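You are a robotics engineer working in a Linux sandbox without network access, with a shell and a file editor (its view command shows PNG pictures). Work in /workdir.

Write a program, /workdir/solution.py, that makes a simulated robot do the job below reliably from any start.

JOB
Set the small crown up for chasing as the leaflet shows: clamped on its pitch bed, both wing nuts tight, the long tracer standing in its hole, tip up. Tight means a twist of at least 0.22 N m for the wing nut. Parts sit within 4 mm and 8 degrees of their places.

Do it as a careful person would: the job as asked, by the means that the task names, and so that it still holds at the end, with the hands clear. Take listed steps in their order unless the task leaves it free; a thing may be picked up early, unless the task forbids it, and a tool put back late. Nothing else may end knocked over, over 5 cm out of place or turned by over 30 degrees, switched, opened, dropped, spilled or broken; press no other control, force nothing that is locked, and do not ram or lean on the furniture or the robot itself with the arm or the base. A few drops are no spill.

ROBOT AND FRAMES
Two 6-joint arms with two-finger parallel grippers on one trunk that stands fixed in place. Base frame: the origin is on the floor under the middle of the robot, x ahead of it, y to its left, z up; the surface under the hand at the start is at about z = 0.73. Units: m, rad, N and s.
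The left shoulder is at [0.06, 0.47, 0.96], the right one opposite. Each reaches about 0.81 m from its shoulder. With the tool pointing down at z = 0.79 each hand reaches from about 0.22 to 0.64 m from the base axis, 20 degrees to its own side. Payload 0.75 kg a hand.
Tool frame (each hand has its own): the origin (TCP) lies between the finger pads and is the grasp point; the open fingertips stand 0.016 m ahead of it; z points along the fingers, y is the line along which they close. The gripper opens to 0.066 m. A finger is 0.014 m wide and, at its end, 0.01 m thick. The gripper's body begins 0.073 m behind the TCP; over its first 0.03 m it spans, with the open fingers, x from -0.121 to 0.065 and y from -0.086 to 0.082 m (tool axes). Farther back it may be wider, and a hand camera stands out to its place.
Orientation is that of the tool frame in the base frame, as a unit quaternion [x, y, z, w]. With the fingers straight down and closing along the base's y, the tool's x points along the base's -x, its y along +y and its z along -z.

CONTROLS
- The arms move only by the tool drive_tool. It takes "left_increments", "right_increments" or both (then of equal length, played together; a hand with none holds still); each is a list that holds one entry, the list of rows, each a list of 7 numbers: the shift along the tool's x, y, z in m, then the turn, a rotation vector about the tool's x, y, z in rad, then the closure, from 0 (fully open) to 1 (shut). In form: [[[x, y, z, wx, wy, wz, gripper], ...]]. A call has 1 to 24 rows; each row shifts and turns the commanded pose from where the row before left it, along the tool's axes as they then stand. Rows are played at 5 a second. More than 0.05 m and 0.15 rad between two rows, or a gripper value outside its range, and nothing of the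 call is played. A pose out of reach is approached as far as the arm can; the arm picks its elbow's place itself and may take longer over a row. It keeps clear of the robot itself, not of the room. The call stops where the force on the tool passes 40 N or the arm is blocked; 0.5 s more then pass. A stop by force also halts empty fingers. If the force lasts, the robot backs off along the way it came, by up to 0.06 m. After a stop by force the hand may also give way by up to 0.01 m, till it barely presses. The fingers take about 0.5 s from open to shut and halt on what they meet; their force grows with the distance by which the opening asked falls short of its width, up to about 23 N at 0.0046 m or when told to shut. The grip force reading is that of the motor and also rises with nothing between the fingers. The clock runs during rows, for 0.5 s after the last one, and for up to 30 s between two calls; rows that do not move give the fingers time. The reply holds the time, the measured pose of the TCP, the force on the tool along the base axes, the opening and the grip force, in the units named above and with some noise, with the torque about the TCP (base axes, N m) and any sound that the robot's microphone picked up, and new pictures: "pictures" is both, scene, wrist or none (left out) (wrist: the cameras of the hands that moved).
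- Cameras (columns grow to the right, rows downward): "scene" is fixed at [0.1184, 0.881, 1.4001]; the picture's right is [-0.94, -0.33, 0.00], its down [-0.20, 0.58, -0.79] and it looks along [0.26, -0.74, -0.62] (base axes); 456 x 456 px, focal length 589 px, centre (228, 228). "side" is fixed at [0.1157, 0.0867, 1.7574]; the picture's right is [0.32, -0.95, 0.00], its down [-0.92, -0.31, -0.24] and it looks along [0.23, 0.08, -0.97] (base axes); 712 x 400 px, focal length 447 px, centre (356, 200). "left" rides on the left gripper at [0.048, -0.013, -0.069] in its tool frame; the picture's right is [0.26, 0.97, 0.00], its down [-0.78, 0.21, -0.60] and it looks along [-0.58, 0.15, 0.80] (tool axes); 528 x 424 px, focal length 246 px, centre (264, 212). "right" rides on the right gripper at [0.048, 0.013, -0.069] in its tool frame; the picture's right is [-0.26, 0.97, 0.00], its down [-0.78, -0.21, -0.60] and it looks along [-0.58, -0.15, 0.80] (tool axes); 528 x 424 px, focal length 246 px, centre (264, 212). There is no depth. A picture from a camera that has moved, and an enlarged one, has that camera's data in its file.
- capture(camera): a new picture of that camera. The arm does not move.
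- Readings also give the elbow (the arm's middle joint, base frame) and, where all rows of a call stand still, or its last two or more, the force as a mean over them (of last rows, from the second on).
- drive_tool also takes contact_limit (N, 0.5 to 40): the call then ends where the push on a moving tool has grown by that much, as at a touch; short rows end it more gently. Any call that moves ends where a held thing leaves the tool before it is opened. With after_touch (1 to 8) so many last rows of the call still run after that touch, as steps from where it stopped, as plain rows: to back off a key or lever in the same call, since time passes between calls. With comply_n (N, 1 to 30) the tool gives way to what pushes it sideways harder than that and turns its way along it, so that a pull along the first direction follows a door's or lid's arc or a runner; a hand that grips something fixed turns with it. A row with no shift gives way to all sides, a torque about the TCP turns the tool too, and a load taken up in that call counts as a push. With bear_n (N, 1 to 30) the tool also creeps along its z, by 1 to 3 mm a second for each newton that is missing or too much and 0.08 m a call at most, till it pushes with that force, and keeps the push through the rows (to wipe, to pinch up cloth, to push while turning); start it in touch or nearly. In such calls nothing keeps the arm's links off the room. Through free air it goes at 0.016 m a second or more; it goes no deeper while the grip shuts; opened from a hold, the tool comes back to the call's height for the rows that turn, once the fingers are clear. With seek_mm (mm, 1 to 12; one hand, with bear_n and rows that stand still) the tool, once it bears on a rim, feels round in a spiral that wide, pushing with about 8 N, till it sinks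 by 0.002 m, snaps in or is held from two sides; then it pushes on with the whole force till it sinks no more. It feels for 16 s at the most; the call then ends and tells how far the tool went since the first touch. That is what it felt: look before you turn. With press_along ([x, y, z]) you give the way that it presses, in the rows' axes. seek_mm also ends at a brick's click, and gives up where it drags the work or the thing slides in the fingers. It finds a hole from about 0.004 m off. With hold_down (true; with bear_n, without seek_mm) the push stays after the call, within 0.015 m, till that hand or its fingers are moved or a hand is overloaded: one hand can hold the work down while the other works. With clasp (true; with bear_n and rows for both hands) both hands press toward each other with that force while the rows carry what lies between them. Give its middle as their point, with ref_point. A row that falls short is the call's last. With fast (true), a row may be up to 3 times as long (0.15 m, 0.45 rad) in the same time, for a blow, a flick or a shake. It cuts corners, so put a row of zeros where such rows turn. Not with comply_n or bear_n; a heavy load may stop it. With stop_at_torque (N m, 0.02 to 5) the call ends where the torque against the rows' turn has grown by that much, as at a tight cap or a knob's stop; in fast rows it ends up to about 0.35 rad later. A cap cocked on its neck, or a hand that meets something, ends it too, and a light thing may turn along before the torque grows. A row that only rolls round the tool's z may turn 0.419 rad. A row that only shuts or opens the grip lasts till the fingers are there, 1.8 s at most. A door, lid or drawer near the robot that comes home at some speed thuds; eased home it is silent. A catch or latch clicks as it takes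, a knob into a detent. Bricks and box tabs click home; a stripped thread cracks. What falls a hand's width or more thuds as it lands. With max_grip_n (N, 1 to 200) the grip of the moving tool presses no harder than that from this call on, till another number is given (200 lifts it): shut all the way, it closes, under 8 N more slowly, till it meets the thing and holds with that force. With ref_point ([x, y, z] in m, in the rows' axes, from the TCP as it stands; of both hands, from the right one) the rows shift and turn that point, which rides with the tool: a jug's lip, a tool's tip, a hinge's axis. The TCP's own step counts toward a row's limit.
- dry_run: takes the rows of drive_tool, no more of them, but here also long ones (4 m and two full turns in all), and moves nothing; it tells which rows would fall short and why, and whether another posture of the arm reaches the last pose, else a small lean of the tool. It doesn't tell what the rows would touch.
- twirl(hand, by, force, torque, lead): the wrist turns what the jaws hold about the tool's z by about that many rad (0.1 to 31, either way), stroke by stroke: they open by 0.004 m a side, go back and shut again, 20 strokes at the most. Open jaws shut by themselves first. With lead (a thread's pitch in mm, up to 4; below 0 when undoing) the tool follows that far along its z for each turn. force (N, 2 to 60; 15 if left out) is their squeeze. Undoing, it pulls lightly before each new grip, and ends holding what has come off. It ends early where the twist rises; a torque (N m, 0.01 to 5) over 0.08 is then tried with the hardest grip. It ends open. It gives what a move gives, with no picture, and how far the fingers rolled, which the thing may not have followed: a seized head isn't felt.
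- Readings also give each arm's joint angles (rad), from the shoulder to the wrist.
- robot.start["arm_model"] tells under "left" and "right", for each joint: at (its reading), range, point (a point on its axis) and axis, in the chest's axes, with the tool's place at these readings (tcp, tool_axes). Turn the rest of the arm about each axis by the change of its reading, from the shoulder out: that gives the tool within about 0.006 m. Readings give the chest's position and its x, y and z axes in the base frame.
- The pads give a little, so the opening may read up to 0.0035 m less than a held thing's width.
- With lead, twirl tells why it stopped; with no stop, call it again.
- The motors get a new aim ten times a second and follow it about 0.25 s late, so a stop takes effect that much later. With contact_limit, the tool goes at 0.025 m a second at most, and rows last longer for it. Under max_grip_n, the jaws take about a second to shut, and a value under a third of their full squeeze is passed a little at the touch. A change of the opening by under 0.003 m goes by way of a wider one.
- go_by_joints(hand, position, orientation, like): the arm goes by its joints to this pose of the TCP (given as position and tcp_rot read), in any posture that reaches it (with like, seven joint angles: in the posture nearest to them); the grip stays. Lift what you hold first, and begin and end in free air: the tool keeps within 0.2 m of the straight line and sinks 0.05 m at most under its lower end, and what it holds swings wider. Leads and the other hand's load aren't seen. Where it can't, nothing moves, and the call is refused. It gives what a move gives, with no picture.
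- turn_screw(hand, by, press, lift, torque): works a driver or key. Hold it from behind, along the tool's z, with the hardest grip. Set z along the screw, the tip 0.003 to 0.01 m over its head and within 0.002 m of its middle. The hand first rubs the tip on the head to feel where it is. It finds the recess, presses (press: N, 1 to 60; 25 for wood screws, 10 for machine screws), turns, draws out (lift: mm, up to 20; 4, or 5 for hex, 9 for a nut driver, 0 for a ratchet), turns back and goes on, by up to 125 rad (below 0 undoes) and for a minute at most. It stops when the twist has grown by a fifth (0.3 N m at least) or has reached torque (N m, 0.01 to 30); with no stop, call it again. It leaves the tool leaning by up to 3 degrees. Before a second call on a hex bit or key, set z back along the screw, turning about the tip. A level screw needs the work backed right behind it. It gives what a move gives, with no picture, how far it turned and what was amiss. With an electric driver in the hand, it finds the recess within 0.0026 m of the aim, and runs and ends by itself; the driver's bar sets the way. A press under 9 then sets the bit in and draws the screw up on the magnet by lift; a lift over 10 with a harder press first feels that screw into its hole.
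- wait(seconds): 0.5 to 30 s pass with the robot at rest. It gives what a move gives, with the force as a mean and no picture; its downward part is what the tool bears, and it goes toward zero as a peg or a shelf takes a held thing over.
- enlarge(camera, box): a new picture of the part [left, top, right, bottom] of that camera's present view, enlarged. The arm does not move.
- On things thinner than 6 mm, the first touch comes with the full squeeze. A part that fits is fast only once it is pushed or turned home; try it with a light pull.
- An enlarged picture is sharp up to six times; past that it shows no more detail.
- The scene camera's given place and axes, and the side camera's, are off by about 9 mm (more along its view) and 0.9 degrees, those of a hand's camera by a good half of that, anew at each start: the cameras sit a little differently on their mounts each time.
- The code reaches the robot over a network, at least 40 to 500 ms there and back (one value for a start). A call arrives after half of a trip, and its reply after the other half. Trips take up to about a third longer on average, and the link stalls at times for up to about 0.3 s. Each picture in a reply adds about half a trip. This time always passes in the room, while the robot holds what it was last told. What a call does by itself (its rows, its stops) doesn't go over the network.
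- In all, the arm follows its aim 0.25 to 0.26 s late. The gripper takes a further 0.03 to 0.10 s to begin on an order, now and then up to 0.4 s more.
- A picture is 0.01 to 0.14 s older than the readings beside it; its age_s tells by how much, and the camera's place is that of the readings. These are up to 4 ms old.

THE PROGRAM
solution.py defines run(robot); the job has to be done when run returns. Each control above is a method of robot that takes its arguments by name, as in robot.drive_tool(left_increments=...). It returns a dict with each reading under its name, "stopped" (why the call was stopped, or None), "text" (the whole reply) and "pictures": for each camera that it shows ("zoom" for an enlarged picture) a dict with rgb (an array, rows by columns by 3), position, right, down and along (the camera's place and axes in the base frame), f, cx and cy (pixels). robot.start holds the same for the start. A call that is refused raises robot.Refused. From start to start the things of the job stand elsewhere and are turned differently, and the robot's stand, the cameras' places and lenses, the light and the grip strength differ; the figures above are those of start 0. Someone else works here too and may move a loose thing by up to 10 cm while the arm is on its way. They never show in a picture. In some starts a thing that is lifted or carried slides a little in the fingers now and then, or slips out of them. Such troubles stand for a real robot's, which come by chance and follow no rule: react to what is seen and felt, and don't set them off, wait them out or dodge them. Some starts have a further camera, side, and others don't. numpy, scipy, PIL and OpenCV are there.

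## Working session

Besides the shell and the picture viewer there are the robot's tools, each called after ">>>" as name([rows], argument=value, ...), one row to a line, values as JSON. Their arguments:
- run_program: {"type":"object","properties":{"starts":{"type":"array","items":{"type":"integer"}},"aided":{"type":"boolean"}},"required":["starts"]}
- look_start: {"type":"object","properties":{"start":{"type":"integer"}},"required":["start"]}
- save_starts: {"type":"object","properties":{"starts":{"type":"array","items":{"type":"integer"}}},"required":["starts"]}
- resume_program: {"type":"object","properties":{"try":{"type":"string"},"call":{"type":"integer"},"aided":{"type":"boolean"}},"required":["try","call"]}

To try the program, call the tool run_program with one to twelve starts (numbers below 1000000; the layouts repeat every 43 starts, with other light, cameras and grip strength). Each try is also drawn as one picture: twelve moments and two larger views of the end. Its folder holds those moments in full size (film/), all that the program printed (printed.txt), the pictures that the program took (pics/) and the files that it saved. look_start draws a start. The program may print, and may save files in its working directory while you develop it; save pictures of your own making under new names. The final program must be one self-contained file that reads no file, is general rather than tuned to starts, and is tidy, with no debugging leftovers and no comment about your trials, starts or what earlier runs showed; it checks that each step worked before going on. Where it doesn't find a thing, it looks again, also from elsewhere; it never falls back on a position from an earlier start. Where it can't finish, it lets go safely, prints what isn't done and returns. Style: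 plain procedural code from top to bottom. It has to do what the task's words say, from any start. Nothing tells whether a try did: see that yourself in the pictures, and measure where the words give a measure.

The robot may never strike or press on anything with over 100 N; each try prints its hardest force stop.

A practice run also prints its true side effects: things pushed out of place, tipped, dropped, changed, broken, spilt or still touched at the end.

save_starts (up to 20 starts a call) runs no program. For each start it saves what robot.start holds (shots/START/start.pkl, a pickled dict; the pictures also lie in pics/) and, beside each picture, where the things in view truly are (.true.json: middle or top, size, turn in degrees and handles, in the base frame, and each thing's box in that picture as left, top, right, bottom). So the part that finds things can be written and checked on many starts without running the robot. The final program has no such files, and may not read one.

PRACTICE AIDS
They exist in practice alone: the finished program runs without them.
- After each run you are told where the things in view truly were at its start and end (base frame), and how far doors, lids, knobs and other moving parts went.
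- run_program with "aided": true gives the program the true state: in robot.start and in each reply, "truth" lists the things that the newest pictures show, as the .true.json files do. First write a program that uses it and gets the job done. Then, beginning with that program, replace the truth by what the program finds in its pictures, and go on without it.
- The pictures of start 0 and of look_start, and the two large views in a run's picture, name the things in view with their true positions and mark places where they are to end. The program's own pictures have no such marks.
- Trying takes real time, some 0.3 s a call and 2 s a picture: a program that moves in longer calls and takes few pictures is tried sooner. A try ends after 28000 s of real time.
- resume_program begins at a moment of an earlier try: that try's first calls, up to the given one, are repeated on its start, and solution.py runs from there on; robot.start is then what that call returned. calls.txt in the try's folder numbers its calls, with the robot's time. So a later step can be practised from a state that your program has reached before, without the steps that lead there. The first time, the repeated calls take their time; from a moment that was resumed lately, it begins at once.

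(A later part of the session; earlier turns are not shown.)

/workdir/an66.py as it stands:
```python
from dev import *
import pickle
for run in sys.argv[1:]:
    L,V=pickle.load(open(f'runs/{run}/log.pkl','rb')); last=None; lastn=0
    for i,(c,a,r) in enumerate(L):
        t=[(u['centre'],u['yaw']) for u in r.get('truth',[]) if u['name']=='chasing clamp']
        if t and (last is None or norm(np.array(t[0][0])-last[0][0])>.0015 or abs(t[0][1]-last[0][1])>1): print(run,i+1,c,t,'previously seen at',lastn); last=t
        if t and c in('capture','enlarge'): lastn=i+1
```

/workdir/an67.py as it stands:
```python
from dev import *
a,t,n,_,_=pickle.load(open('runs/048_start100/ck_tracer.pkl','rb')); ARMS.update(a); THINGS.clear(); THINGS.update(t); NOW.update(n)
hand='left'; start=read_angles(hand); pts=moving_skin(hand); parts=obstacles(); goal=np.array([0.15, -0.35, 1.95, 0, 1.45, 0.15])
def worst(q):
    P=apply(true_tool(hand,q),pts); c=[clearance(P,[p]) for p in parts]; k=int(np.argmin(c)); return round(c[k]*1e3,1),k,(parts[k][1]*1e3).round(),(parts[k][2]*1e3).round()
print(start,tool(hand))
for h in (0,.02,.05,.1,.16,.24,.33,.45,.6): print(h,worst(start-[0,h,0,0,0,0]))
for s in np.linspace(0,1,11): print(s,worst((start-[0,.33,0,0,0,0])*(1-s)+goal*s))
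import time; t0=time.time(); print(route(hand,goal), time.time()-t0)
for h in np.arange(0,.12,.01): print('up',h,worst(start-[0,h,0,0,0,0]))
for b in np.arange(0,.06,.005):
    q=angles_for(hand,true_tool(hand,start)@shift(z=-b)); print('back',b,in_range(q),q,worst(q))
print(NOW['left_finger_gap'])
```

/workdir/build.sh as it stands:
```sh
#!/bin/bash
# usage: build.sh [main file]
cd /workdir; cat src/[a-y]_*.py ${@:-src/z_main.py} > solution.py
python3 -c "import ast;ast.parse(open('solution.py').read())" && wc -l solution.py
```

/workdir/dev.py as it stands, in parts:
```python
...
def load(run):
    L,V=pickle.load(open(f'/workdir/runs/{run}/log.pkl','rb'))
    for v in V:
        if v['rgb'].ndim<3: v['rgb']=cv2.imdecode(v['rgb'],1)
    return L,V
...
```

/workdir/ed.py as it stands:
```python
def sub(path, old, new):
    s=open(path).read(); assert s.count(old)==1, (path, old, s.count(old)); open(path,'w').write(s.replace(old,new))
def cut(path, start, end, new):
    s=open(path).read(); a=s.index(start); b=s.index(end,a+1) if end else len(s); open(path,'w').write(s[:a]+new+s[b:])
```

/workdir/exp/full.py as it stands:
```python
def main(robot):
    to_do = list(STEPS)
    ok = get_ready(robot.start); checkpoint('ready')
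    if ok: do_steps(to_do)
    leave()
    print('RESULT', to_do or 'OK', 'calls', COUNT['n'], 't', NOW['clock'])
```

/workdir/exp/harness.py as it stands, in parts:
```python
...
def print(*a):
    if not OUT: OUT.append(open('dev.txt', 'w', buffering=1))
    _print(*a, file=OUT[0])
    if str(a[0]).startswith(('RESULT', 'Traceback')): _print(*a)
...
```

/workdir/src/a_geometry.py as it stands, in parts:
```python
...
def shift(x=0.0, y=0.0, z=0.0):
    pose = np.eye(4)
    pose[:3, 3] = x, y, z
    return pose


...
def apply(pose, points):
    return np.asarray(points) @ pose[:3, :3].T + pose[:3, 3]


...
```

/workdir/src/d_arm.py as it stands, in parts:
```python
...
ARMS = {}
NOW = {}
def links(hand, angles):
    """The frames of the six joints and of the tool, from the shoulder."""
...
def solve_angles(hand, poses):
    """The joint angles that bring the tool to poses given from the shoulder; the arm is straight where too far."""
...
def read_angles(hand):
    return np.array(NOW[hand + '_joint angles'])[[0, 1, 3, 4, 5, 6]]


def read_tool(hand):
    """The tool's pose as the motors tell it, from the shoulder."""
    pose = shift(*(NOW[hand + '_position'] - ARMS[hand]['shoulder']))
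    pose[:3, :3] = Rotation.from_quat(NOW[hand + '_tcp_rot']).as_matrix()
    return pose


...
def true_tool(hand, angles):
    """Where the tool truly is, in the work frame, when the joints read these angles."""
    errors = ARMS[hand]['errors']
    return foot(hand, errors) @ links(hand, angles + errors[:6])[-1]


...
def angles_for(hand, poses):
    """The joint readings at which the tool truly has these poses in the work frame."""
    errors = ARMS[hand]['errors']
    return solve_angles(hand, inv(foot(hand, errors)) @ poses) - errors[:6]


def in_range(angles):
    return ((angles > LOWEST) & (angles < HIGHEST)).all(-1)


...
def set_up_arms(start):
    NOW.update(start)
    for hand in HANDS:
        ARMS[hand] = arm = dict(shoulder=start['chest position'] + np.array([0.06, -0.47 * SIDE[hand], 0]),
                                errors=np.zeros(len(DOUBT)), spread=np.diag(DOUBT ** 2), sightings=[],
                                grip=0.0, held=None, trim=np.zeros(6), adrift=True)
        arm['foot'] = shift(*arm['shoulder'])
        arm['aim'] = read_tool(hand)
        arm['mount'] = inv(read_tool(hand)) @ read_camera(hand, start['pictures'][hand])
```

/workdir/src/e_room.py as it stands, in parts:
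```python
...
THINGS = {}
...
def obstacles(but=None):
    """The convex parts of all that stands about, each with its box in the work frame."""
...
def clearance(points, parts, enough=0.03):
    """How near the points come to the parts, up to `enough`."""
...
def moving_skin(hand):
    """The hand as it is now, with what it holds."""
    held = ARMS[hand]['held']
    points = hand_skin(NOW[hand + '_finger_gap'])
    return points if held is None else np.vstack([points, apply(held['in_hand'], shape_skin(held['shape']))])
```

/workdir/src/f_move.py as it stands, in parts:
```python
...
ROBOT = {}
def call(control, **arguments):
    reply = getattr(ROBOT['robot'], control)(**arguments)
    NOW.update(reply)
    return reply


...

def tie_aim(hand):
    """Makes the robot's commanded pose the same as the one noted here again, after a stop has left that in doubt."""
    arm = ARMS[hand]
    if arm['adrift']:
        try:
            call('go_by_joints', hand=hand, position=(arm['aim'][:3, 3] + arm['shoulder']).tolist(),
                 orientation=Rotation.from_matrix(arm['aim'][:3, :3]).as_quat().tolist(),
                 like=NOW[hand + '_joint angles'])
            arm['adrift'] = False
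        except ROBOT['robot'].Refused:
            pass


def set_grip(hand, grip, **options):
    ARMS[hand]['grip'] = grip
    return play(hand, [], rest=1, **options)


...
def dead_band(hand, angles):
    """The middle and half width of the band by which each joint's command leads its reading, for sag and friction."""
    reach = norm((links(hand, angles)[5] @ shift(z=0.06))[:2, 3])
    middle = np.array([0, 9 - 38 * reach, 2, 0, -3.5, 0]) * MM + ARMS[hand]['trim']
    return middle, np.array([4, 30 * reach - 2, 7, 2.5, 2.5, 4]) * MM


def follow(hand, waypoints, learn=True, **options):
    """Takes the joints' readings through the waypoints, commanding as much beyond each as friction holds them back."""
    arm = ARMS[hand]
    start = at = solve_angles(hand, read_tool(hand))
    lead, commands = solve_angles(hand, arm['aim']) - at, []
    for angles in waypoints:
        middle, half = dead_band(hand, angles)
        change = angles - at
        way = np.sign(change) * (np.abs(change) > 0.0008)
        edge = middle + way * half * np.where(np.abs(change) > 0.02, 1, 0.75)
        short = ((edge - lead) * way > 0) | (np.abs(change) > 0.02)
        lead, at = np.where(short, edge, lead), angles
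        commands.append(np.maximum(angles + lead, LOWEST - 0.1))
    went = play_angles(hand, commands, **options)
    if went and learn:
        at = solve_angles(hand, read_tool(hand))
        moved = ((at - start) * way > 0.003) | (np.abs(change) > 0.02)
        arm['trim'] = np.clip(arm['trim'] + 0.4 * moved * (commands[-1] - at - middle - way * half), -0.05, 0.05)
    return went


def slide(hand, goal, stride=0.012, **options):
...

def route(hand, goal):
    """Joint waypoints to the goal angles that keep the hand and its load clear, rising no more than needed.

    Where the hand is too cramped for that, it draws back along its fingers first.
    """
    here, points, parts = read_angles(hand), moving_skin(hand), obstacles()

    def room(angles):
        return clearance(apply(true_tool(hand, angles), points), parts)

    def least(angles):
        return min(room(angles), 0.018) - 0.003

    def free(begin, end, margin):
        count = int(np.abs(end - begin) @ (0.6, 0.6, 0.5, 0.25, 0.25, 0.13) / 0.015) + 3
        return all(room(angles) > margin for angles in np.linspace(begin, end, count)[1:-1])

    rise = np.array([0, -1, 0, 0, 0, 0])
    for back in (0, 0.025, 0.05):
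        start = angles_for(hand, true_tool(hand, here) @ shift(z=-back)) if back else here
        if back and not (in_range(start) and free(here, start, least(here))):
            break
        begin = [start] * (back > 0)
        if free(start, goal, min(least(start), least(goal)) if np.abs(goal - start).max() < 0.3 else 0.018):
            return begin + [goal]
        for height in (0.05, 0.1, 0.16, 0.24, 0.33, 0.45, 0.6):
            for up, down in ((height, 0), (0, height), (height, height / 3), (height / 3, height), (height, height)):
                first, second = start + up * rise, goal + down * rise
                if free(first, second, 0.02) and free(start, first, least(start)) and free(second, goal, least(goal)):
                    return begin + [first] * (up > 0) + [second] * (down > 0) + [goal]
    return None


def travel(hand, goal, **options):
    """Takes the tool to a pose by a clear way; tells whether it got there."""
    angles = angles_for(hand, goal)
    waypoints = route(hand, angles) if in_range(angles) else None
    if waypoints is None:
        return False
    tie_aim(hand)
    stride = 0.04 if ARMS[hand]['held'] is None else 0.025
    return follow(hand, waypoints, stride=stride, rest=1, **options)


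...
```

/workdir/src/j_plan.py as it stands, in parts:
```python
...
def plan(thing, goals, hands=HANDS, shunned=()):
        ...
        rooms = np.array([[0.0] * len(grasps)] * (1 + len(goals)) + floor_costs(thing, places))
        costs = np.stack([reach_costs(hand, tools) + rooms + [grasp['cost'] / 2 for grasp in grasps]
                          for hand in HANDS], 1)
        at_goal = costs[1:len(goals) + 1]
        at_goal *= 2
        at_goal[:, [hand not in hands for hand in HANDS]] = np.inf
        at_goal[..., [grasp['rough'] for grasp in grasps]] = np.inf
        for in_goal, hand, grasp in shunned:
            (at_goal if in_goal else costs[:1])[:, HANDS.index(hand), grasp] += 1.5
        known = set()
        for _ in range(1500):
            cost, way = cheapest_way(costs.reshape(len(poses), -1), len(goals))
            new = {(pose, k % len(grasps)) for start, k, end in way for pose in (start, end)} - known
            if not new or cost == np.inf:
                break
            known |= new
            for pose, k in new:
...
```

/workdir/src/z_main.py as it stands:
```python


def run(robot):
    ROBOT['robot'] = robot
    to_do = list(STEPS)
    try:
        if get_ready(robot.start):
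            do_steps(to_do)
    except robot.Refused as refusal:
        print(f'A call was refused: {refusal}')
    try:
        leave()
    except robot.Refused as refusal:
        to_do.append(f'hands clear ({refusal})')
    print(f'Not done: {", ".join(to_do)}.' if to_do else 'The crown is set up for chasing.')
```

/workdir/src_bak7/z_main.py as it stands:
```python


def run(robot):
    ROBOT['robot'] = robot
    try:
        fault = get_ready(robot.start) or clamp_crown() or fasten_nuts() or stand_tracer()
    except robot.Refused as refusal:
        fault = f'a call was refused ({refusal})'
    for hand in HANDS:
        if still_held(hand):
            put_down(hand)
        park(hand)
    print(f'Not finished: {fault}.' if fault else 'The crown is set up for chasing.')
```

```bash
cd /workdir; cp -r src src_bak11; cat > e_.py <<'E'
from ed import *
cut('src/f_move.py','def tie_aim(hand):','def set_grip','''def tie_aim(hand):
    """Makes the robot's commanded pose the same as the one noted here again, after a stop has left that in doubt."""
    arm = ARMS[hand]
    if arm['adrift']:
        angles = solve_angles(hand, read_tool(hand))
        aim = links(hand, angles + dead_band(hand, angles)[0] - arm['trim'] + arm['tied_trim'])[-1]
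        try:
            call('go_by_joints', hand=hand, position=(aim[:3, 3] + arm['shoulder']).tolist(),
                 orientation=Rotation.from_matrix(aim[:3, :3]).as_quat().tolist(), like=NOW[hand + '_joint angles'])
            arm.update(aim=aim, trim=arm['tied_trim'], adrift=False)
        except ROBOT['robot'].Refused:
            pass


''')
sub('src/f_move.py',"""-0.05, 0.05)
    return went""","""-0.05, 0.05)
        if not arm['adrift']:
            arm['tied_trim'] = arm['trim']
    return went""")
sub('src/d_arm.py',"trim=np.zeros(6), adrift=True)","trim=np.zeros(6), tied_trim=np.zeros(6), adrift=True)")
cut('src/f_move.py','def route(hand, goal):','def travel','''def route(hand, goal):
    """Joint waypoints to the goal angles that keep the hand and its load clear, rising no more than needed.

    Where the hand is too cramped for that, it makes do with less room or draws back along its fingers first.
    """
    here, points, parts = read_angles(hand), moving_skin(hand), obstacles()

    def room(angles):
        return clearance(apply(true_tool(hand, angles), points), parts)

    def free(begin, end, margin):
        count = int(np.abs(end - begin) @ (0.6, 0.6, 0.5, 0.25, 0.25, 0.13) / 0.015) + 3
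        return all(room(angles) > margin for angles in np.linspace(begin, end, count)[1:-1])

    rise = np.array([0, -1, 0, 0, 0, 0])
    for margin, give, back in ((0.028, 0.003, 0), (0.019, 0.003, 0), (0.019, 0.003, 0.025), (0.019, 0.003, 0.05),
                               (0.015, 0.006, 0)):
        start = angles_for(hand, true_tool(hand, here) @ shift(z=-back)) if back else here
        at_here, at_start, at_goal = (min(room(angles), 0.018) - give for angles in (here, start, goal))
        if back and not (in_range(start) and free(here, start, at_here)):
            continue
        begin = [start] * (back > 0)
        if free(start, goal, min(at_start, at_goal) if np.abs(goal - start).max() < 0.3 else margin):
            return begin + [goal]
        for height in (0.05, 0.1, 0.16, 0.24, 0.33, 0.45, 0.6):
            for up, down in ((height, 0), (0, height), (height, height / 3), (height / 3, height), (height, height)):
                first, second = start + up * rise, goal + down * rise
                if free(first, second, margin) and free(start, first, at_start) and free(second, goal, at_goal):
                    return begin + [first] * (up > 0) + [second] * (down > 0) + [goal]
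    return None


''')
sub('src/j_plan.py',"HANDS.index(hand), grasp] += 1.5","HANDS.index(hand), grasp] += 1.5 * (1 + in_goal)")
E
python3 e_.py; awk 'length>120{print FILENAME": "FNR}' src/*.py; python3 an67.py | sed -n '26,27p'
cat > an71.py <<'E'
from dev import *
import time
a,t,n,_,_=pickle.load(open('runs/048_start112/ck_tight_nut.pkl','rb')); ARMS.update(a); THINGS.clear(); THINGS.update(t); NOW.update(n)
t0=time.time(); print(read_angles('right'), route('right',np.array([0.392,0.588,1.543,0.025,0.994,0.364])), time.time()-t0)
E
python3 an71.py
```

```text
up 0.0 (np.float64(9.4), 36, array([ -5., -90.,  11.]), array([  5., -80.,  84.]))
up 0.01 (np.float64(8.5), 37, array([ -5., -90.,  84.]), array([  5., -80., 106.]))
[ 0.944  0.981  0.471  0.01   1.379 -2.588] [array([ 0.944,  0.931,  0.471,  0.01 ,  1.379, -2.588]), array([0.392, 0.588, 1.543, 0.025, 0.994, 0.364])] 0.07334208488464355
```

```bash
cd /workdir; python3 an67.py | grep -n "array(\[ *[01]\.\|None" | tail -3; ./build.sh; python3 -m pyflakes solution.py 2>&1 | head
```

```text
25:[array([ 1.161,  0.319,  1.93 , -1.143,  0.777, -1.203]), array([ 0.15, -0.35,  1.95,  0.  ,  1.45,  0.15])] 2.009765625
1954 solution.py
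python3.13: No module named pyflakes
```

>>> run_program(starts=[198,199])

```text
start 198: the program ran to its end; ended at 1148 s after 704 calls; force stops 0; side effects: none; picture: runs/049_start198/film.png
truly, at the start (base frame, m): pitch bed middle [0.448, 0.238, 0.76], turned 21.0 degrees; small pitch-filled crown middle [0.327, 0.247, 0.78], turned 0.0 degrees; clamp bar middle [0.529, -0.093, 0.752], turned 30.0 degrees; long tracer middle [0.5, -0.283, 0.764], turned -90.0 degrees; wing nut middle [0.415, -0.242, 0.756], turned -62.0 degrees; wing nut middle [0.276, -0.296, 0.756], turned 175.0 degrees; chasing clamp middle [0.367, 0.002, 0.807], turned -90.0 degrees; grey work board middle [0.402, 0.002, 0.747], turned -90.0 degrees; leaflet middle [0.728, -0.02, 0.863], turned -91.0 degrees
truly, at the end (base frame, m): pitch bed middle [0.366, 0.027, 0.784], turned -90.0 degrees; small pitch-filled crown middle [0.366, 0.022, 0.815], turned 0.0 degrees; clamp bar middle [0.367, 0.049, 0.852], turned -90.0 degrees; long tracer middle [0.367, -0.083, 0.803], turned -89.0 degrees; wing nut middle [0.435, 0.048, 0.871], turned -145.0 degrees; wing nut middle [0.299, 0.048, 0.871], turned 6.0 degrees; blue name plate middle [0.367, 0.505, 0.766], turned -90.0 degrees; red name plate middle [0.415, 0.505, 0.766], turned -90.0 degrees; yellow name plate middle [0.463, 0.505, 0.766], turned -90.0 degrees; plate block middle [0.415, 0.505, 0.74], turned -90.0 degrees; divider middle [0.615, 0.478, 0.768], turned -90.0 degrees; blue checked cloth middle [0.454, 0.681, 0.747]; divider middle [0.615, 0.522, 0.768], turned -90.0 degrees; slotted block middle [0.615, 0.5, 0.74], turned -90.0 degrees
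The crown is set up for chasing.

start 199: the program ran to its end; ended at 926 s after 680 calls; force stops 0; side effects: none; picture: runs/049_start199/film.png
truly, at the start (base frame, m): pitch bed middle [0.431, 0.237, 0.76], turned 178.0 degrees; small pitch-filled crown middle [0.327, 0.247, 0.78], turned 0.0 degrees; clamp bar middle [0.342, -0.259, 0.752], turned 57.0 degrees; long tracer middle [0.5, -0.283, 0.764], turned -90.0 degrees; wing nut middle [0.539, -0.247, 0.756], turned 176.0 degrees; wing nut middle [0.498, -0.113, 0.756], turned -74.0 degrees; chasing clamp middle [0.367, 0.002, 0.807], turned -90.0 degrees; grey work board middle [0.402, 0.002, 0.747], turned -90.0 degrees; leaflet middle [0.709, -0.093, 0.863], turned -88.0 degrees
truly, at the end (base frame, m): pitch bed middle [0.368, 0.027, 0.784], turned -90.0 degrees; small pitch-filled crown middle [0.367, 0.021, 0.815], turned -1.0 degrees; clamp bar middle [0.368, 0.048, 0.852], turned -90.0 degrees; long tracer middle [0.367, -0.083, 0.803], turned -88.0 degrees; wing nut middle [0.299, 0.048, 0.871], turned -21.0 degrees; wing nut middle [0.435, 0.048, 0.871], turned -73.0 degrees; blue name plate middle [0.367, 0.505, 0.766], turned -90.0 degrees; red name plate middle [0.415, 0.505, 0.766], turned -90.0 degrees; yellow name plate middle [0.463, 0.505, 0.766], turned -90.0 degrees; plate block middle [0.415, 0.505, 0.74], turned -90.0 degrees; divider middle [0.615, 0.478, 0.768], turned -90.0 degrees; blue checked cloth middle [0.453, 0.681, 0.747]; divider middle [0.615, 0.522, 0.768], turned -90.0 degrees; slotted block middle [0.615, 0.5, 0.74], turned -90.0 degrees
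The crown is set up for chasing.
```

```bash
cd /workdir; cp solution.py final_v1.py; ./build.sh exp/harness.py exp/aid.py exp/full.py
```

```text
2084 solution.py
```

>>> run_program(starts=[133,159,160,161,162,165,167,168,169,170,171,153], aided=true)

```text
start 133: the program ran to its end; ended at 927 s after 696 calls; force stops 0; side effects: none; picture: runs/050_start133/film.png
truly, at the start (base frame, m): pitch bed middle [0.41, 0.304, 0.76], turned -83.0 degrees; small pitch-filled crown middle [0.327, 0.247, 0.78], turned 0.0 degrees; clamp bar middle [0.343, -0.295, 0.752], turned -126.0 degrees; long tracer middle [0.5, -0.283, 0.764], turned -90.0 degrees; wing nut middle [0.481, -0.345, 0.756], turned 71.0 degrees; wing nut middle [0.497, -0.185, 0.756], turned 99.0 degrees; chasing clamp middle [0.367, 0.002, 0.807], turned -90.0 degrees; grey work board middle [0.402, 0.002, 0.747], turned -90.0 degrees
truly, at the end (base frame, m): pitch bed middle [0.368, 0.026, 0.784], turned -90.0 degrees; small pitch-filled crown middle [0.367, 0.021, 0.815], turned -1.0 degrees; clamp bar middle [0.368, 0.048, 0.852], turned 90.0 degrees; long tracer middle [0.367, -0.083, 0.803], turned -89.0 degrees; wing nut middle [0.299, 0.048, 0.871], turned -79.0 degrees; wing nut middle [0.435, 0.048, 0.871], turned 68.0 degrees; blue name plate middle [0.367, 0.505, 0.766], turned -90.0 degrees; red name plate middle [0.415, 0.505, 0.766], turned -90.0 degrees; yellow name plate middle [0.463, 0.505, 0.766], turned -90.0 degrees; plate block middle [0.415, 0.505, 0.74], turned -90.0 degrees; divider middle [0.615, 0.478, 0.768], turned -90.0 degrees; blue checked cloth middle [0.454, 0.681, 0.747]; divider middle [0.615, 0.522, 0.768], turned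 -90.0 degrees; slotted block middle [0.615, 0.5, 0.74], turned -90.0 degrees
RESULT OK calls 696 t 926.8

start 159: the program ran to its end; ended at 923 s after 667 calls; force stops 0; side effects: none; picture: runs/050_start159/film.png
truly, at the start (base frame, m): pitch bed middle [0.478, 0.303, 0.76], turned -89.0 degrees; small pitch-filled crown middle [0.377, 0.197, 0.78], turned 0.0 degrees; clamp bar middle [0.437, -0.238, 0.761], turned -90.0 degrees; long tracer middle [0.55, -0.333, 0.764], turned -90.0 degrees; wing nut middle [0.297, -0.274, 0.756], turned -34.0 degrees; wing nut middle [0.322, -0.332, 0.756], turned -61.0 degrees; chasing clamp middle [0.417, -0.048, 0.807], turned -90.0 degrees; grey work board middle [0.452, -0.048, 0.747], turned -90.0 degrees
truly, at the end (base frame, m): pitch bed middle [0.418, -0.023, 0.784], turned -90.0 degrees; small pitch-filled crown middle [0.418, -0.029, 0.815], turned 1.0 degrees; clamp bar middle [0.416, -0.002, 0.852], turned -90.0 degrees; long tracer middle [0.417, -0.133, 0.803], turned -90.0 degrees; wing nut middle [0.485, -0.002, 0.871], turned 125.0 degrees; wing nut middle [0.349, -0.002, 0.871], turned -22.0 degrees; blue name plate middle [0.417, 0.455, 0.766], turned -90.0 degrees; red name plate middle [0.465, 0.455, 0.766], turned -90.0 degrees; yellow name plate middle [0.513, 0.455, 0.766], turned -90.0 degrees; plate block middle [0.465, 0.455, 0.74], turned -90.0 degrees; blue checked cloth middle [0.503, 0.631, 0.747]
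RESULT OK calls 667 t 922.6

start 160: the program ran to its end; ended at 1158 s after 786 calls; force stops 0; side effects: none; picture: runs/050_start160/film.png
truly, at the start (base frame, m): pitch bed middle [0.597, 0.35, 0.76], turned 94.0 degrees; small pitch-filled crown middle [0.377, 0.347, 0.78], turned 0.0 degrees; clamp bar middle [0.406, -0.148, 0.752], turned 98.0 degrees; long tracer middle [0.55, -0.183, 0.764], turned -90.0 degrees; wing nut middle [0.393, -0.232, 0.756], turned 144.0 degrees; wing nut middle [0.287, -0.04, 0.756], turned -91.0 degrees; chasing clamp middle [0.417, 0.102, 0.807], turned -90.0 degrees; grey work board middle [0.452, 0.102, 0.747], turned -90.0 degrees
truly, at the end (base frame, m): pitch bed middle [0.417, 0.127, 0.784], turned -90.0 degrees; small pitch-filled crown middle [0.416, 0.121, 0.815], turned 0.0 degrees; clamp bar middle [0.417, 0.148, 0.852], turned 90.0 degrees; long tracer middle [0.417, 0.017, 0.803], turned -90.0 degrees; wing nut middle [0.349, 0.148, 0.871], turned -23.0 degrees; wing nut middle [0.485, 0.148, 0.871], turned 155.0 degrees; blue name plate middle [0.417, 0.605, 0.766], turned -90.0 degrees; red name plate middle [0.465, 0.605, 0.766], turned -90.0 degrees; yellow name plate middle [0.513, 0.605, 0.766], turned -90.0 degrees; plate block middle [0.465, 0.605, 0.74], turned -90.0 degrees
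RESULT OK calls 786 t 1157.5

start 161: the program ran to its end; ended at 1032 s after 713 calls; force stops 0; side effects: none; picture: runs/050_start161/film.png
truly, at the start (base frame, m): pitch bed middle [0.546, 0.18, 0.76], turned -36.0 degrees; small pitch-filled crown middle [0.377, 0.197, 0.78], turned 0.0 degrees; clamp bar middle [0.546, -0.292, 0.752], turned -98.0 degrees; long tracer middle [0.55, -0.333, 0.764], turned -90.0 degrees; wing nut middle [0.37, -0.37, 0.756], turned -56.0 degrees; wing nut middle [0.564, -0.141, 0.756], turned -57.0 degrees; chasing clamp middle [0.417, -0.048, 0.807], turned -90.0 degrees; grey work board middle [0.452, -0.048, 0.747], turned -90.0 degrees; leaflet middle [0.753, -0.008, 0.863], turned -89.0 degrees
truly, at the end (base frame, m): pitch bed middle [0.417, -0.023, 0.784], turned -90.0 degrees; small pitch-filled crown middle [0.417, -0.029, 0.815], turned 0.0 degrees; clamp bar middle [0.417, -0.001, 0.852], turned -90.0 degrees; long tracer middle [0.417, -0.134, 0.803], turned -89.0 degrees; wing nut middle [0.349, -0.002, 0.871], turned 153.0 degrees; wing nut middle [0.485, -0.002, 0.871], turned -137.0 degrees; blue name plate middle [0.417, 0.455, 0.766], turned -90.0 degrees; red name plate middle [0.465, 0.455, 0.766], turned -90.0 degrees; yellow name plate middle [0.513, 0.455, 0.766], turned -90.0 degrees; plate block middle [0.465, 0.455, 0.74], turned -90.0 degrees; blue checked cloth middle [0.504, 0.631, 0.747]
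RESULT OK calls 713 t 1031.7

start 162: the program ran to its end; ended at 1221 s after 706 calls; force stops 0; side effects: none; picture: runs/050_start162/film.png
truly, at the start (base frame, m): pitch bed middle [0.527, 0.053, 0.76], turned 136.0 degrees; small pitch-filled crown middle [0.327, 0.197, 0.78], turned 0.0 degrees; clamp bar middle [0.522, -0.169, 0.752], turned 23.0 degrees; long tracer middle [0.5, -0.333, 0.764], turned -90.0 degrees; wing nut middle [0.399, -0.261, 0.756], turned 81.0 degrees; wing nut middle [0.509, -0.414, 0.756], turned 15.0 degrees; chasing clamp middle [0.367, -0.048, 0.807], turned -90.0 degrees; grey work board middle [0.402, -0.048, 0.747], turned -90.0 degrees; leaflet middle [0.72, -0.032, 0.863], turned -93.0 degrees
truly, at the end (base frame, m): pitch bed middle [0.368, -0.024, 0.784], turned -90.0 degrees; small pitch-filled crown middle [0.367, -0.029, 0.815], turned 0.0 degrees; clamp bar middle [0.368, -0.002, 0.852], turned -90.0 degrees; long tracer middle [0.367, -0.133, 0.803], turned 91.0 degrees; wing nut middle [0.435, -0.002, 0.871], turned -71.0 degrees; wing nut middle [0.299, -0.002, 0.871], turned -21.0 degrees; blue name plate middle [0.367, 0.455, 0.766], turned -90.0 degrees; plate block middle [0.415, 0.455, 0.74], turned -90.0 degrees; blue checked cloth middle [0.454, 0.631, 0.747]; divider middle [0.615, 0.428, 0.768], turned -90.0 degrees; divider middle [0.615, 0.472, 0.768], turned -90.0 degrees; slotted block middle [0.615, 0.45, 0.74], turned -90.0 degrees
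RESULT OK calls 706 t 1220.5

start 165: the program ran to its end; ended at 1272 s after 833 calls; force stops 2, the hardest at 44 N; side effects: none; picture: runs/050_start165/film.png
truly, at the start (base frame, m): pitch bed middle [0.453, 0.276, 0.76], turned 61.0 degrees; small pitch-filled crown middle [0.327, 0.247, 0.78], turned 0.0 degrees; clamp bar middle [0.469, -0.178, 0.758], turned 79.0 degrees; long tracer middle [0.5, -0.283, 0.764], turned -90.0 degrees; wing nut middle [0.493, -0.367, 0.756], turned -112.0 degrees; wing nut middle [0.502, 0.019, 0.756], turned 156.0 degrees; chasing clamp middle [0.367, 0.002, 0.807], turned -90.0 degrees; grey work board middle [0.402, 0.002, 0.747], turned -90.0 degrees; leaflet middle [0.724, 0.003, 0.863], turned -89.0 degrees
truly, at the end (base frame, m): pitch bed middle [0.368, 0.027, 0.784], turned -90.0 degrees; small pitch-filled crown middle [0.367, 0.022, 0.815], turned -1.0 degrees; clamp bar middle [0.367, 0.048, 0.852], turned 90.0 degrees; long tracer middle [0.368, -0.083, 0.803], turned -90.0 degrees; wing nut middle [0.299, 0.048, 0.871], turned 101.0 degrees; wing nut middle [0.435, 0.048, 0.871], turned -26.0 degrees; blue name plate middle [0.367, 0.505, 0.766], turned -90.0 degrees; red name plate middle [0.415, 0.505, 0.766], turned -90.0 degrees; yellow name plate middle [0.463, 0.505, 0.766], turned -90.0 degrees; plate block middle [0.415, 0.505, 0.74], turned -90.0 degrees; divider middle [0.615, 0.478, 0.768], turned -90.0 degrees; blue checked cloth middle [0.454, 0.681, 0.747]; divider middle [0.615, 0.522, 0.768], turned -90.0 degrees; slotted block middle [0.615, 0.5, 0.74], turned -90.0 degrees
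RESULT OK calls 833 t 1272.0

start 167: the program ran to its end; ended at 1046 s after 677 calls; force stops 0; side effects: none; picture: runs/050_start167/film.png
truly, at the start (base frame, m): pitch bed middle [0.506, 0.282, 0.76], turned -155.0 degrees; small pitch-filled crown middle [0.327, 0.247, 0.78], turned 0.0 degrees; clamp bar middle [0.367, -0.291, 0.752], turned 6.0 degrees; long tracer middle [0.5, -0.283, 0.764], turned -90.0 degrees; wing nut middle [0.562, -0.16, 0.756], turned 3.0 degrees; wing nut middle [0.464, -0.242, 0.756], turned 166.0 degrees; chasing clamp middle [0.367, 0.002, 0.807], turned -90.0 degrees; grey work board middle [0.402, 0.002, 0.747], turned -90.0 degrees; leaflet middle [0.704, -0.054, 0.863], turned -89.0 degrees
truly, at the end (base frame, m): pitch bed middle [0.366, 0.028, 0.784], turned -90.0 degrees; small pitch-filled crown middle [0.366, 0.022, 0.815], turned -1.0 degrees; clamp bar middle [0.367, 0.049, 0.852], turned -90.0 degrees; long tracer middle [0.367, -0.083, 0.803], turned -89.0 degrees; wing nut middle [0.435, 0.048, 0.871], turned 40.0 degrees; wing nut middle [0.299, 0.048, 0.871], turned 101.0 degrees; blue name plate middle [0.367, 0.505, 0.766], turned -90.0 degrees; red name plate middle [0.415, 0.505, 0.766], turned -90.0 degrees; yellow name plate middle [0.463, 0.505, 0.766], turned -90.0 degrees; plate block middle [0.415, 0.505, 0.74], turned -90.0 degrees; blue checked cloth middle [0.454, 0.681, 0.747]; divider middle [0.615, 0.478, 0.768], turned -90.0 degrees; divider middle [0.615, 0.522, 0.768], turned -90.0 degrees; slotted block middle [0.615, 0.5, 0.74], turned -90.0 degrees
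RESULT OK calls 677 t 1046.2

start 168: the program ran to its end; ended at 963 s after 685 calls; force stops 0; side effects: none; picture: runs/050_start168/film.png
truly, at the start (base frame, m): pitch bed middle [0.505, 0.226, 0.76], turned -100.0 degrees; small pitch-filled crown middle [0.377, 0.147, 0.78], turned 0.0 degrees; clamp bar middle [0.437, -0.288, 0.761], turned -90.0 degrees; long tracer middle [0.55, -0.383, 0.764], turned -90.0 degrees; wing nut middle [0.619, -0.272, 0.756], turned 19.0 degrees; wing nut middle [0.418, -0.447, 0.756], turned -127.0 degrees; chasing clamp middle [0.417, -0.098, 0.807], turned -90.0 degrees; grey work board middle [0.452, -0.098, 0.747], turned -90.0 degrees; blue name plate middle [0.417, 0.405, 0.766], turned -90.0 degrees; red name plate middle [0.465, 0.405, 0.766], turned -90.0 degrees; plate block middle [0.465, 0.405, 0.74], turned -90.0 degrees; yellow name plate middle [0.513, 0.405, 0.766], turned -90.0 degrees
truly, at the end (base frame, m): pitch bed middle [0.417, -0.073, 0.784], turned -90.0 degrees; small pitch-filled crown middle [0.417, -0.079, 0.815], turned 0.0 degrees; clamp bar middle [0.417, -0.051, 0.852], turned -90.0 degrees; long tracer middle [0.416, -0.183, 0.803], turned -90.0 degrees; wing nut middle [0.485, -0.052, 0.871], turned -31.0 degrees; wing nut middle [0.349, -0.052, 0.871], turned -31.0 degrees; blue name plate middle [0.417, 0.405, 0.766], turned -90.0 degrees; red name plate middle [0.465, 0.405, 0.766], turned -90.0 degrees; yellow name plate middle [0.513, 0.405, 0.766], turned -90.0 degrees; plate block middle [0.465, 0.405, 0.74], turned -90.0 degrees; divider middle [0.665, 0.422, 0.768], turned -90.0 degrees
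RESULT OK calls 685 t 962.7

start 169: the program ran to its end; ended at 1100 s after 719 calls; force stops 0; side effects: none; picture: runs/050_start169/film.png
truly, at the start (base frame, m): pitch bed middle [0.53, 0.288, 0.76], turned 39.0 degrees; small pitch-filled crown middle [0.377, 0.247, 0.78], turned 0.0 degrees; clamp bar middle [0.437, -0.188, 0.761], turned -90.0 degrees; long tracer middle [0.55, -0.283, 0.764], turned -90.0 degrees; wing nut middle [0.576, -0.173, 0.756], turned -18.0 degrees; wing nut middle [0.569, -0.021, 0.756], turned 39.0 degrees; chasing clamp middle [0.417, 0.002, 0.807], turned -90.0 degrees; grey work board middle [0.452, 0.002, 0.747], turned -90.0 degrees
truly, at the end (base frame, m): pitch bed middle [0.415, 0.029, 0.784], turned -90.0 degrees; small pitch-filled crown middle [0.415, 0.025, 0.815], turned 0.0 degrees; clamp bar middle [0.416, 0.049, 0.852], turned 91.0 degrees; long tracer middle [0.417, -0.082, 0.803], turned -88.0 degrees; wing nut middle [0.348, 0.048, 0.871], turned -57.0 degrees; wing nut middle [0.484, 0.05, 0.871], turned -39.0 degrees; blue name plate middle [0.417, 0.505, 0.766], turned -90.0 degrees; red name plate middle [0.465, 0.505, 0.766], turned -90.0 degrees; yellow name plate middle [0.513, 0.505, 0.766], turned -90.0 degrees; plate block middle [0.465, 0.505, 0.74], turned -90.0 degrees; blue checked cloth middle [0.504, 0.681, 0.747]; divider middle [0.665, 0.478, 0.768], turned -90.0 degrees
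RESULT OK calls 719 t 1099.9

start 170: the program ran to its end; ended at 966 s after 547 calls; force stops 0; side effects: none; picture: runs/050_start170/film.png
truly, at the start (base frame, m): pitch bed middle [0.414, 0.308, 0.76], turned -107.0 degrees; small pitch-filled crown middle [0.327, 0.247, 0.78], turned 0.0 degrees; clamp bar middle [0.522, -0.177, 0.752], turned 170.0 degrees; long tracer middle [0.5, -0.283, 0.764], turned -90.0 degrees; wing nut middle [0.266, -0.339, 0.756], turned 95.0 degrees; wing nut middle [0.404, -0.316, 0.756], turned 6.0 degrees; chasing clamp middle [0.367, 0.002, 0.807], turned -90.0 degrees; grey work board middle [0.402, 0.002, 0.747], turned -90.0 degrees; leaflet middle [0.715, 0.005, 0.863], turned -90.0 degrees
truly, at the end (base frame, m): pitch bed middle [0.367, 0.027, 0.784], turned -90.0 degrees; small pitch-filled crown middle [0.367, 0.021, 0.815], turned -1.0 degrees; clamp bar middle [0.368, 0.049, 0.852], turned 90.0 degrees; long tracer middle [0.5, -0.283, 0.764], turned -90.0 degrees; wing nut middle [0.266, -0.339, 0.756], turned 95.0 degrees; wing nut middle [0.435, 0.048, 0.871], turned -51.0 degrees; blue name plate middle [0.367, 0.505, 0.766], turned -90.0 degrees; red name plate middle [0.415, 0.505, 0.766], turned -90.0 degrees; yellow name plate middle [0.463, 0.505, 0.766], turned -90.0 degrees; plate block middle [0.415, 0.505, 0.74], turned -90.0 degrees; divider middle [0.615, 0.478, 0.768], turned -90.0 degrees; blue checked cloth middle [0.453, 0.681, 0.747]; divider middle [0.615, 0.522, 0.768], turned -90.0 degrees; slotted block middle [0.615, 0.5, 0.74], turned -90.0 degrees
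RESULT ['second wing nut tight', 'both wing nuts tried again', 'tracer in its hole'] calls 547 t 965.7

start 171: the program ran to its end; ended at 1238 s after 771 calls; force stops 0; side effects: none; picture: runs/050_start171/film.png
truly, at the start (base frame, m): pitch bed middle [0.489, 0.282, 0.76], turned -31.0 degrees; small pitch-filled crown middle [0.377, 0.197, 0.78], turned 0.0 degrees; clamp bar middle [0.437, -0.238, 0.761], turned -90.0 degrees; long tracer middle [0.55, -0.333, 0.764], turned -90.0 degrees; wing nut middle [0.504, -0.415, 0.756], turned -112.0 degrees; wing nut middle [0.613, -0.181, 0.756], turned 146.0 degrees; chasing clamp middle [0.417, -0.048, 0.807], turned -90.0 degrees; grey work board middle [0.452, -0.048, 0.747], turned -90.0 degrees
truly, at the end (base frame, m): pitch bed middle [0.417, -0.023, 0.784], turned -90.0 degrees; small pitch-filled crown middle [0.416, -0.029, 0.815], turned -1.0 degrees; clamp bar middle [0.417, -0.002, 0.852], turned -90.0 degrees; long tracer middle [0.417, -0.134, 0.803], turned -89.0 degrees; wing nut middle [0.349, -0.002, 0.871], turned 160.0 degrees; wing nut middle [0.485, -0.002, 0.871], turned 89.0 degrees; blue name plate middle [0.417, 0.455, 0.766], turned -90.0 degrees; red name plate middle [0.465, 0.455, 0.766], turned -90.0 degrees; yellow name plate middle [0.513, 0.455, 0.766], turned -90.0 degrees; plate block middle [0.465, 0.455, 0.74], turned -90.0 degrees; blue checked cloth middle [0.504, 0.631, 0.747]; divider middle [0.665, 0.428, 0.768], turned -90.0 degrees; divider middle [0.665, 0.472, 0.768], turned -90.0 degrees
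RESULT OK calls 771 t 1237.6

start 153: the program ran to its end; ended at 1091 s after 797 calls; force stops 0; side effects: none; picture: runs/050_start153/film.png
truly, at the start (base frame, m): pitch bed middle [0.609, 0.286, 0.76], turned 164.0 degrees; small pitch-filled crown middle [0.427, 0.347, 0.78], turned 0.0 degrees; clamp bar middle [0.495, -0.137, 0.752], turned -80.0 degrees; long tracer middle [0.6, -0.183, 0.764], turned -90.0 degrees; wing nut middle [0.652, -0.241, 0.756], turned -39.0 degrees; wing nut middle [0.396, -0.208, 0.756], turned 26.0 degrees; chasing clamp middle [0.467, 0.102, 0.807], turned -90.0 degrees; grey work board middle [0.502, 0.102, 0.747], turned -90.0 degrees
truly, at the end (base frame, m): pitch bed middle [0.467, 0.126, 0.784], turned -90.0 degrees; small pitch-filled crown middle [0.467, 0.12, 0.815], turned 1.0 degrees; clamp bar middle [0.468, 0.148, 0.852], turned 90.0 degrees; long tracer middle [0.467, 0.018, 0.803], turned -89.0 degrees; wing nut middle [0.399, 0.148, 0.871], turned -21.0 degrees; wing nut middle [0.535, 0.148, 0.871], turned -159.0 degrees; blue name plate middle [0.467, 0.605, 0.766], turned -90.0 degrees; red name plate middle [0.515, 0.605, 0.766], turned -90.0 degrees; plate block middle [0.515, 0.605, 0.74], turned -90.0 degrees; yellow name plate middle [0.563, 0.605, 0.766], turned -90.0 degrees
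RESULT OK calls 797 t 1091.1
```

```bash
cd /workdir; head -12 runs/050_start170/dev.txt | cut -c1-220; echo ...; tail -45 runs/050_start170/dev.txt | cut -c1-220
```

```text
#48  study bed s0.75 [ 47.4 307.4  -0.3] [  0.5   0.5 -16.5] T[ 0.5  1.2 -0.3] y-107.0 t0
#51  study crown s0.33 NONE [251. -31.  26.] T[-40 245  35] y0.0 t90
#53  study crown s0.33 NONE [257. -34.  26.] T[-40 245  35] y0.0 t90
#55  study crown s0.34 NONE [257. -28.  26.] T[-40 245  35] y0.0 t90
#58  study crown s0.60 [-39.9 245.2  36.4] [ 11.4  89.1 101.5] T[0.1 0.2 1.4] y0.0 t90
#62  study bar s0.78 [ 155.5 -179.     1.3] [ -0.4   0.6 -99.7] T[ 0.5 -0.1 -1.3] y170.0 t0
#65  study nut s0.76 [  37.4 -318.3   -0.1] [   0.1    0.1 -174. ] T[ 0.4 -0.3 -0.1] y6.0 t0
#68  study tracer s0.68 [ 132.8 -285.    18.2] [122.3  89.5 122.4] T[-0.   0.  -0.8] y-90.0 t90
CK ready call 96
#96 plan bed ('left', 'g9 w55 l11>10', '[ 0.  24.5 23.7] [0. 0. 0.]', True, 4.0) 0.1s
#100  confirm bed True s0.77 moved [-1.  -1.9  0.4] [-0.4  0.1 -0.1] T[-0.5 -0.6  0. ] y-107.0 t0
#109   lower 8 [-0.3  0.2  0.1] [0.  0.3 0. ] F [1.2, 0.5, 2.3]
...
#165 plan bar ('right', 'g8 w24 l31>30', '[  0.  46. 103.] [  0.   0. 180.]', True, 5.8) 0.0s
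#168  confirm bar True s0.85 moved [-0.5  0.   0.8] [-0.5  1.2 -0.1] T[ 0.2 -0.  -0.5] y170.0 t0
#178   lower 9 [-0.8  0.1 -0.9] [0.  0.1 0.5] F [-4.7, -2.5, 3.8]
#181   held True s0.78 moved [-0.4 -0.2  1.1] [-0.   0.5  0.5] gap 0.0228 at [ 153.6 -179.4   42.9] [ -2.2  -0.  -99.7] T[-0.2 -0.4 -2.7] y170.0 t1
#184   sight right True [ 0.1 -0.  -0.  -0.   0.  -0.1]
#184   held True s0.81 moved [ 0.2  0.3 -0.9] [ 0.3 -0.4 -0. ] gap 0.0228 at [ -3.   44.3 148.1] [  -0.    -1.  -179.7] T[ 0.1 -0.7  0.5] y90.0 t2
#200   lower 15 [-0.2  0.6  1. ] [ 0.4  0.1 -0.1] F [-0.8, -0.6, 6.7]
#201   held True s0.79 moved [-0.1  0.1 -0.2] [ 0.2  0.1 -0.1] gap 0.0228 at [ -0.3  46.4 103.1] [  -0.6   -0.  -179.9] T[-0.3 -0.6 -0.5] y90.0 t1
#204  confirm bar True s0.83 moved [ 0.3 -0.1  0.7] [  -0.5    0.9 -180. ] T[ 0.3 -0.2  1.1] y90.0 t0
#204 SEAT bar right t 364.2
CK bar call 204
#253 plan nut ('right', 'g15 w40 l20>20', '[ 68.   46.  122.5] [  0.   0. 150.]', True, 4.7) 0.0s
#256  confirm nut True s0.65 moved [ 0.1  0.3 -1. ] [0.9 0.6 0.1] T[ 0.5 -0.1 -1.1] y6.0 t0
#264   lower 7 [-1.3 -0.6 -0.8] [ 0.4 -0.2 -0. ] F [-1.3, -0.1, 3.6]
#268   held True s0.67 moved [-0.6  0.1  0.4] [ 0.2  0.4 -0. ] gap 0.0394 at [  35.4 -318.    42.8] [  -0.2   -0.1 -173.8] T[-0.5 -0.  -1.2] y6.0 t0
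#270   sight right False [0. 0. 0. 0. 0. 0.]
#271   held True s0.66 moved [0.5 0.  0.4] [-0.8  0.6 -0.5] gap 0.0394 at [ 64.6  48.3 163.1] [  0.8  -1.3 151.8] T[0.9 0.3 0.1] y-29.0 t1
#273  check_clamp False [([0.367, 0.002, 0.807], -90.0)]
#275   sight right True [-0.  -0.  -0.  -0.1 -0.  -0. ]
#276   held True s0.68 moved [0.7 0.2 1.5] [-0.4  0.5 -0.3] gap 0.0394 at [ 66.2  44.4 161. ] [  1.3  -0.7 150.7] T[ 0.4 -0.4 -0.1] y-30.0 t1
#286   lower 9 [ 0.9  0.6 -0.8] [ 0.9 -0.6 -0. ] F [12.3, 16.1, 0.6]
#288   held True s0.71 moved [-0.3  0.2 -1.9] [-1.3  1.6 -0.2] gap 0.0394 at [ 68.4  46.4 122.6] [  0.5  -1.  150.6] T[0.7 0.3 0.5] y-31.0 t0
#292  confirm nut True s0.63 moved [ 0.7  0.1 -0.1] [ 0.7 -0.1 -0.8] T[ 0.7 -0.1  0.4] y-31.0 t0
#292 SEAT nut right t 511.5
CK nut call 292
#294     see True s0.75 [ 68.2  45.9 122.3] [ -0.1   0.1 148.9] T[0.  0.  0.2] y-31.0 t0
#306    stroke 3 [-1.  -0.1 -2.3] tips [170 128 132 154] tw 0.10 see True s0.78 [ 68.5  46.1 121.6] [ -0.1   0.  113.6] T[ 0.   0.  -0.4] y114.0 t0
#318    stroke 4 [-0.5 -1.1 -3. ] tips [154 131 131 158] tw 0.05 see True s0.78 [ 68.4  46.  121.2] [ -0.3   0.2 112.7] T[0.  0.  0.2] y-67.0 t0
#330    stroke 4 [-0.5 -0.4 -1.3] tips [158 129 131 159] tw 0.02 see True s0.78 [ 68.3  46.  120.4] [ -0.1   0.1 113. ] T[0.  0.  0.4] y113.0 t0
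#343    stroke 5 [-1.6 -0.5 -0.5] tips [159 129 130 153] tw -0.01 see True s0.76 [ 68.3  46.  120. ] [ -0.2  -0.1 110.3] T[ 0.   0.  -0.1] y-70.0 t0
#354    stroke 3 [-0.7 -0.7  0.3] tips [157 129 132 153] tw 0.02 see True s0.76 [ 68.2  45.8 118.8] [ -0.1   0.  114.9] T[ 0.   0.  -0.3] y115.0 t0
#367    stroke 5 [ 0.2  0.3 -0.5] tips [156 125 127 157] tw 0.07 see True s0.76 [ 68.2  46.  118.2] [ -0.1   0.1 111.9] T[ 0.   0.  -0.9] y-68.0 t0
#379    stroke 4 [ 0.1  0.  -2.6] tips [158 121 125 156] tw 0.02 see True s0.77 [ 68.5  45.9 117.6] [ -0.    0.2 112.8] T[ 0.   0.  -0.4] y113.0 t0
#391    stroke 4 [-0.4 -0.2 -0.4] tips [156 126 127 155] tw 0.03 see True s0.77 [ 68.2  45.8 117.2] [ -0.1  -0.  112.7] T[0.  0.  0.1] y-67.0 t0
#403    stroke 4 [-0.7  0.7  0.8] tips [155 122 127 157] tw 0.04 see True s0.77 [ 68.4  45.8 116.7] [ -0.1  -0.3 111.9] T[ 0.   0.  -0.4] y112.0 t0
#415    stroke 4 [-0.3 -0.3 -1.6] tips [157 123 126 155] tw 0.02 see True s0.76 [ 68.2  45.8 115.8] [  0.   -0.3 112.4] T[ 0.   0.  -0.2] y-68.0 t0
#427    stroke 4 [-1.1  0.5 -0.7] tips [154 122 126 155] tw 0.02 see True s0.77 [ 68.6  45.8 115.3] [  0.   -0.1 112.5] T[0.  0.  0.2] y113.0 t0
  [437 drive_tool] STOP stopped in row 14 (right hand): the torque grew by the amount asked; the commanded pose is now the measured one
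  [439 drive_tool] STOP stopped in row 1 (right hand): the held thing left the tool; the commanded pose is now the measured one
#442    stroke 4 [-1.3  0.8 -0.6] tips [155 124 128 127 176] tw 0.51 see True s0.78 [ 68.1  45.7 114.7] [  0.4  -0.1 129.1] T[ 0.   0.  -0.4] y-51.0 t0
#442 TIGHTEN nut True t 738.9
CK tight_nut call 442
#545 SEAT other nut FAILED t 958.2
CK other_nut call 545
RESULT ['second wing nut tight', 'both wing nuts tried again', 'tracer in its hole'] calls 547 t 965.7
```

```bash
cd /workdir; for r in runs/050_*; do echo == $r; grep -E "FAIL|LOST|wiggle|BACK|MOVED|DRAG|None|NONE|force" $r/dev.txt | cut -c1-200 | head -14; done; python3 an66.py $(cd runs; ls 050_*/log.pkl | xargs -n1 dirname) | grep -v " 1 go_by"
```

```text
== runs/050_start133
#180  TAKE FAILED other nut 0.0573
#685    wiggle sank 9.8 [-2.0, -3.9, 1.2]
== runs/050_start153
#65  confirm bed FAIL s0.14 moved [-5.2  4.2 -0.4] [-0.1  0.3 -1.4] T[156 239  15] y162.0 t0
#65  TAKE FAILED bed 0.0659
#201    wiggle sank 7.9 [3.1, -2.8, 0.6]
#477  TRAVEL FAILED right [-122.9  -90.1   69.3] [   1.3   20.7 -179.3] [ 1.13  0.8   1.2  -0.35  1.06 -1.8 ] 
#477   LOST nut [ 165. -295.   15.]
#477   held FAIL s0.70 moved [0. 0. 0.] [0. 0. 0.] gap 0.0001 at [ 167.3 -295.9   75.7] [  5.   12.5 174.9] T[-9.9 24.2 75.3] y-27.0 t0
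#785    wiggle sank 7.9 [-3.9, -7.0, 1.0]
== runs/050_start159
#655    wiggle sank 6.8 [0.0, -1.4, -0.2]
== runs/050_start160
== runs/050_start161
#67  confirm bed FAIL s0.06 moved [10.1 -1.1  0. ] [-0.3 -0.5  5.3] T[ 63 258  15] y-35.0 t0
#67  TAKE FAILED bed 0.0661
#69  study bed s0.72 NONE [ 74. 257.  15.] T[ 63 258  15] y-35.0 t0
== runs/050_start162
#179   LOST bar [ 150. -123.   15.]
#179  TAKE FAILED bar 0.0
== runs/050_start165
#661  put_down BACK
#769   held FAIL s0.43 moved [0. 0. 0.] [0. 0. 0.] gap 0.0094 at [  0.7 -85.2 105.5] [ 0.1 -0.4  0.4] T[ 2.7  0.8 -1.3] y-89.0 t42
#771  put_down BACK
#774   held FAIL s0.43 moved [0. 0. 0.] [0. 0. 0.] gap 0.0094 at [-21.  -84.5 108.8] [58.9 86.1 28. ] T[ 0.2  0.4 -3.2] y-121.0 t131
  [775 drive_tool] STOP stopped in row 3 (right hand): the force on the tool passed its limit at 44 N (the readings are from after the stop); the commanded pose is now the measured one
  [780 drive_tool] STOP stopped in row 4 (right hand): the force on the tool passed its limit at 43 N (the readings are from after the stop); the commanded pose is now the measured one
#780  TRAVEL FAILED right [-19.5 -90.5  89.2] [53.4 87.9 22.7] [0.56 1.17 1.05 1.22 1.94 0.82] 
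== runs/050_start167
== runs/050_start168
#673    wiggle sank 6.9 [-1.0, -2.2, 1.8]
== runs/050_start169
#707    wiggle sank 7.4 [-0.1, -2.3, 0.7]
== runs/050_start170
#51  study crown s0.33 NONE [251. -31.  26.] T[-40 245  35] y0.0 t90
#53  study crown s0.33 NONE [257. -34.  26.] T[-40 245  35] y0.0 t90
#55  study crown s0.34 NONE [257. -28.  26.] T[-40 245  35] y0.0 t90
#545 SEAT other nut FAILED t 958.2
== runs/050_start171
```

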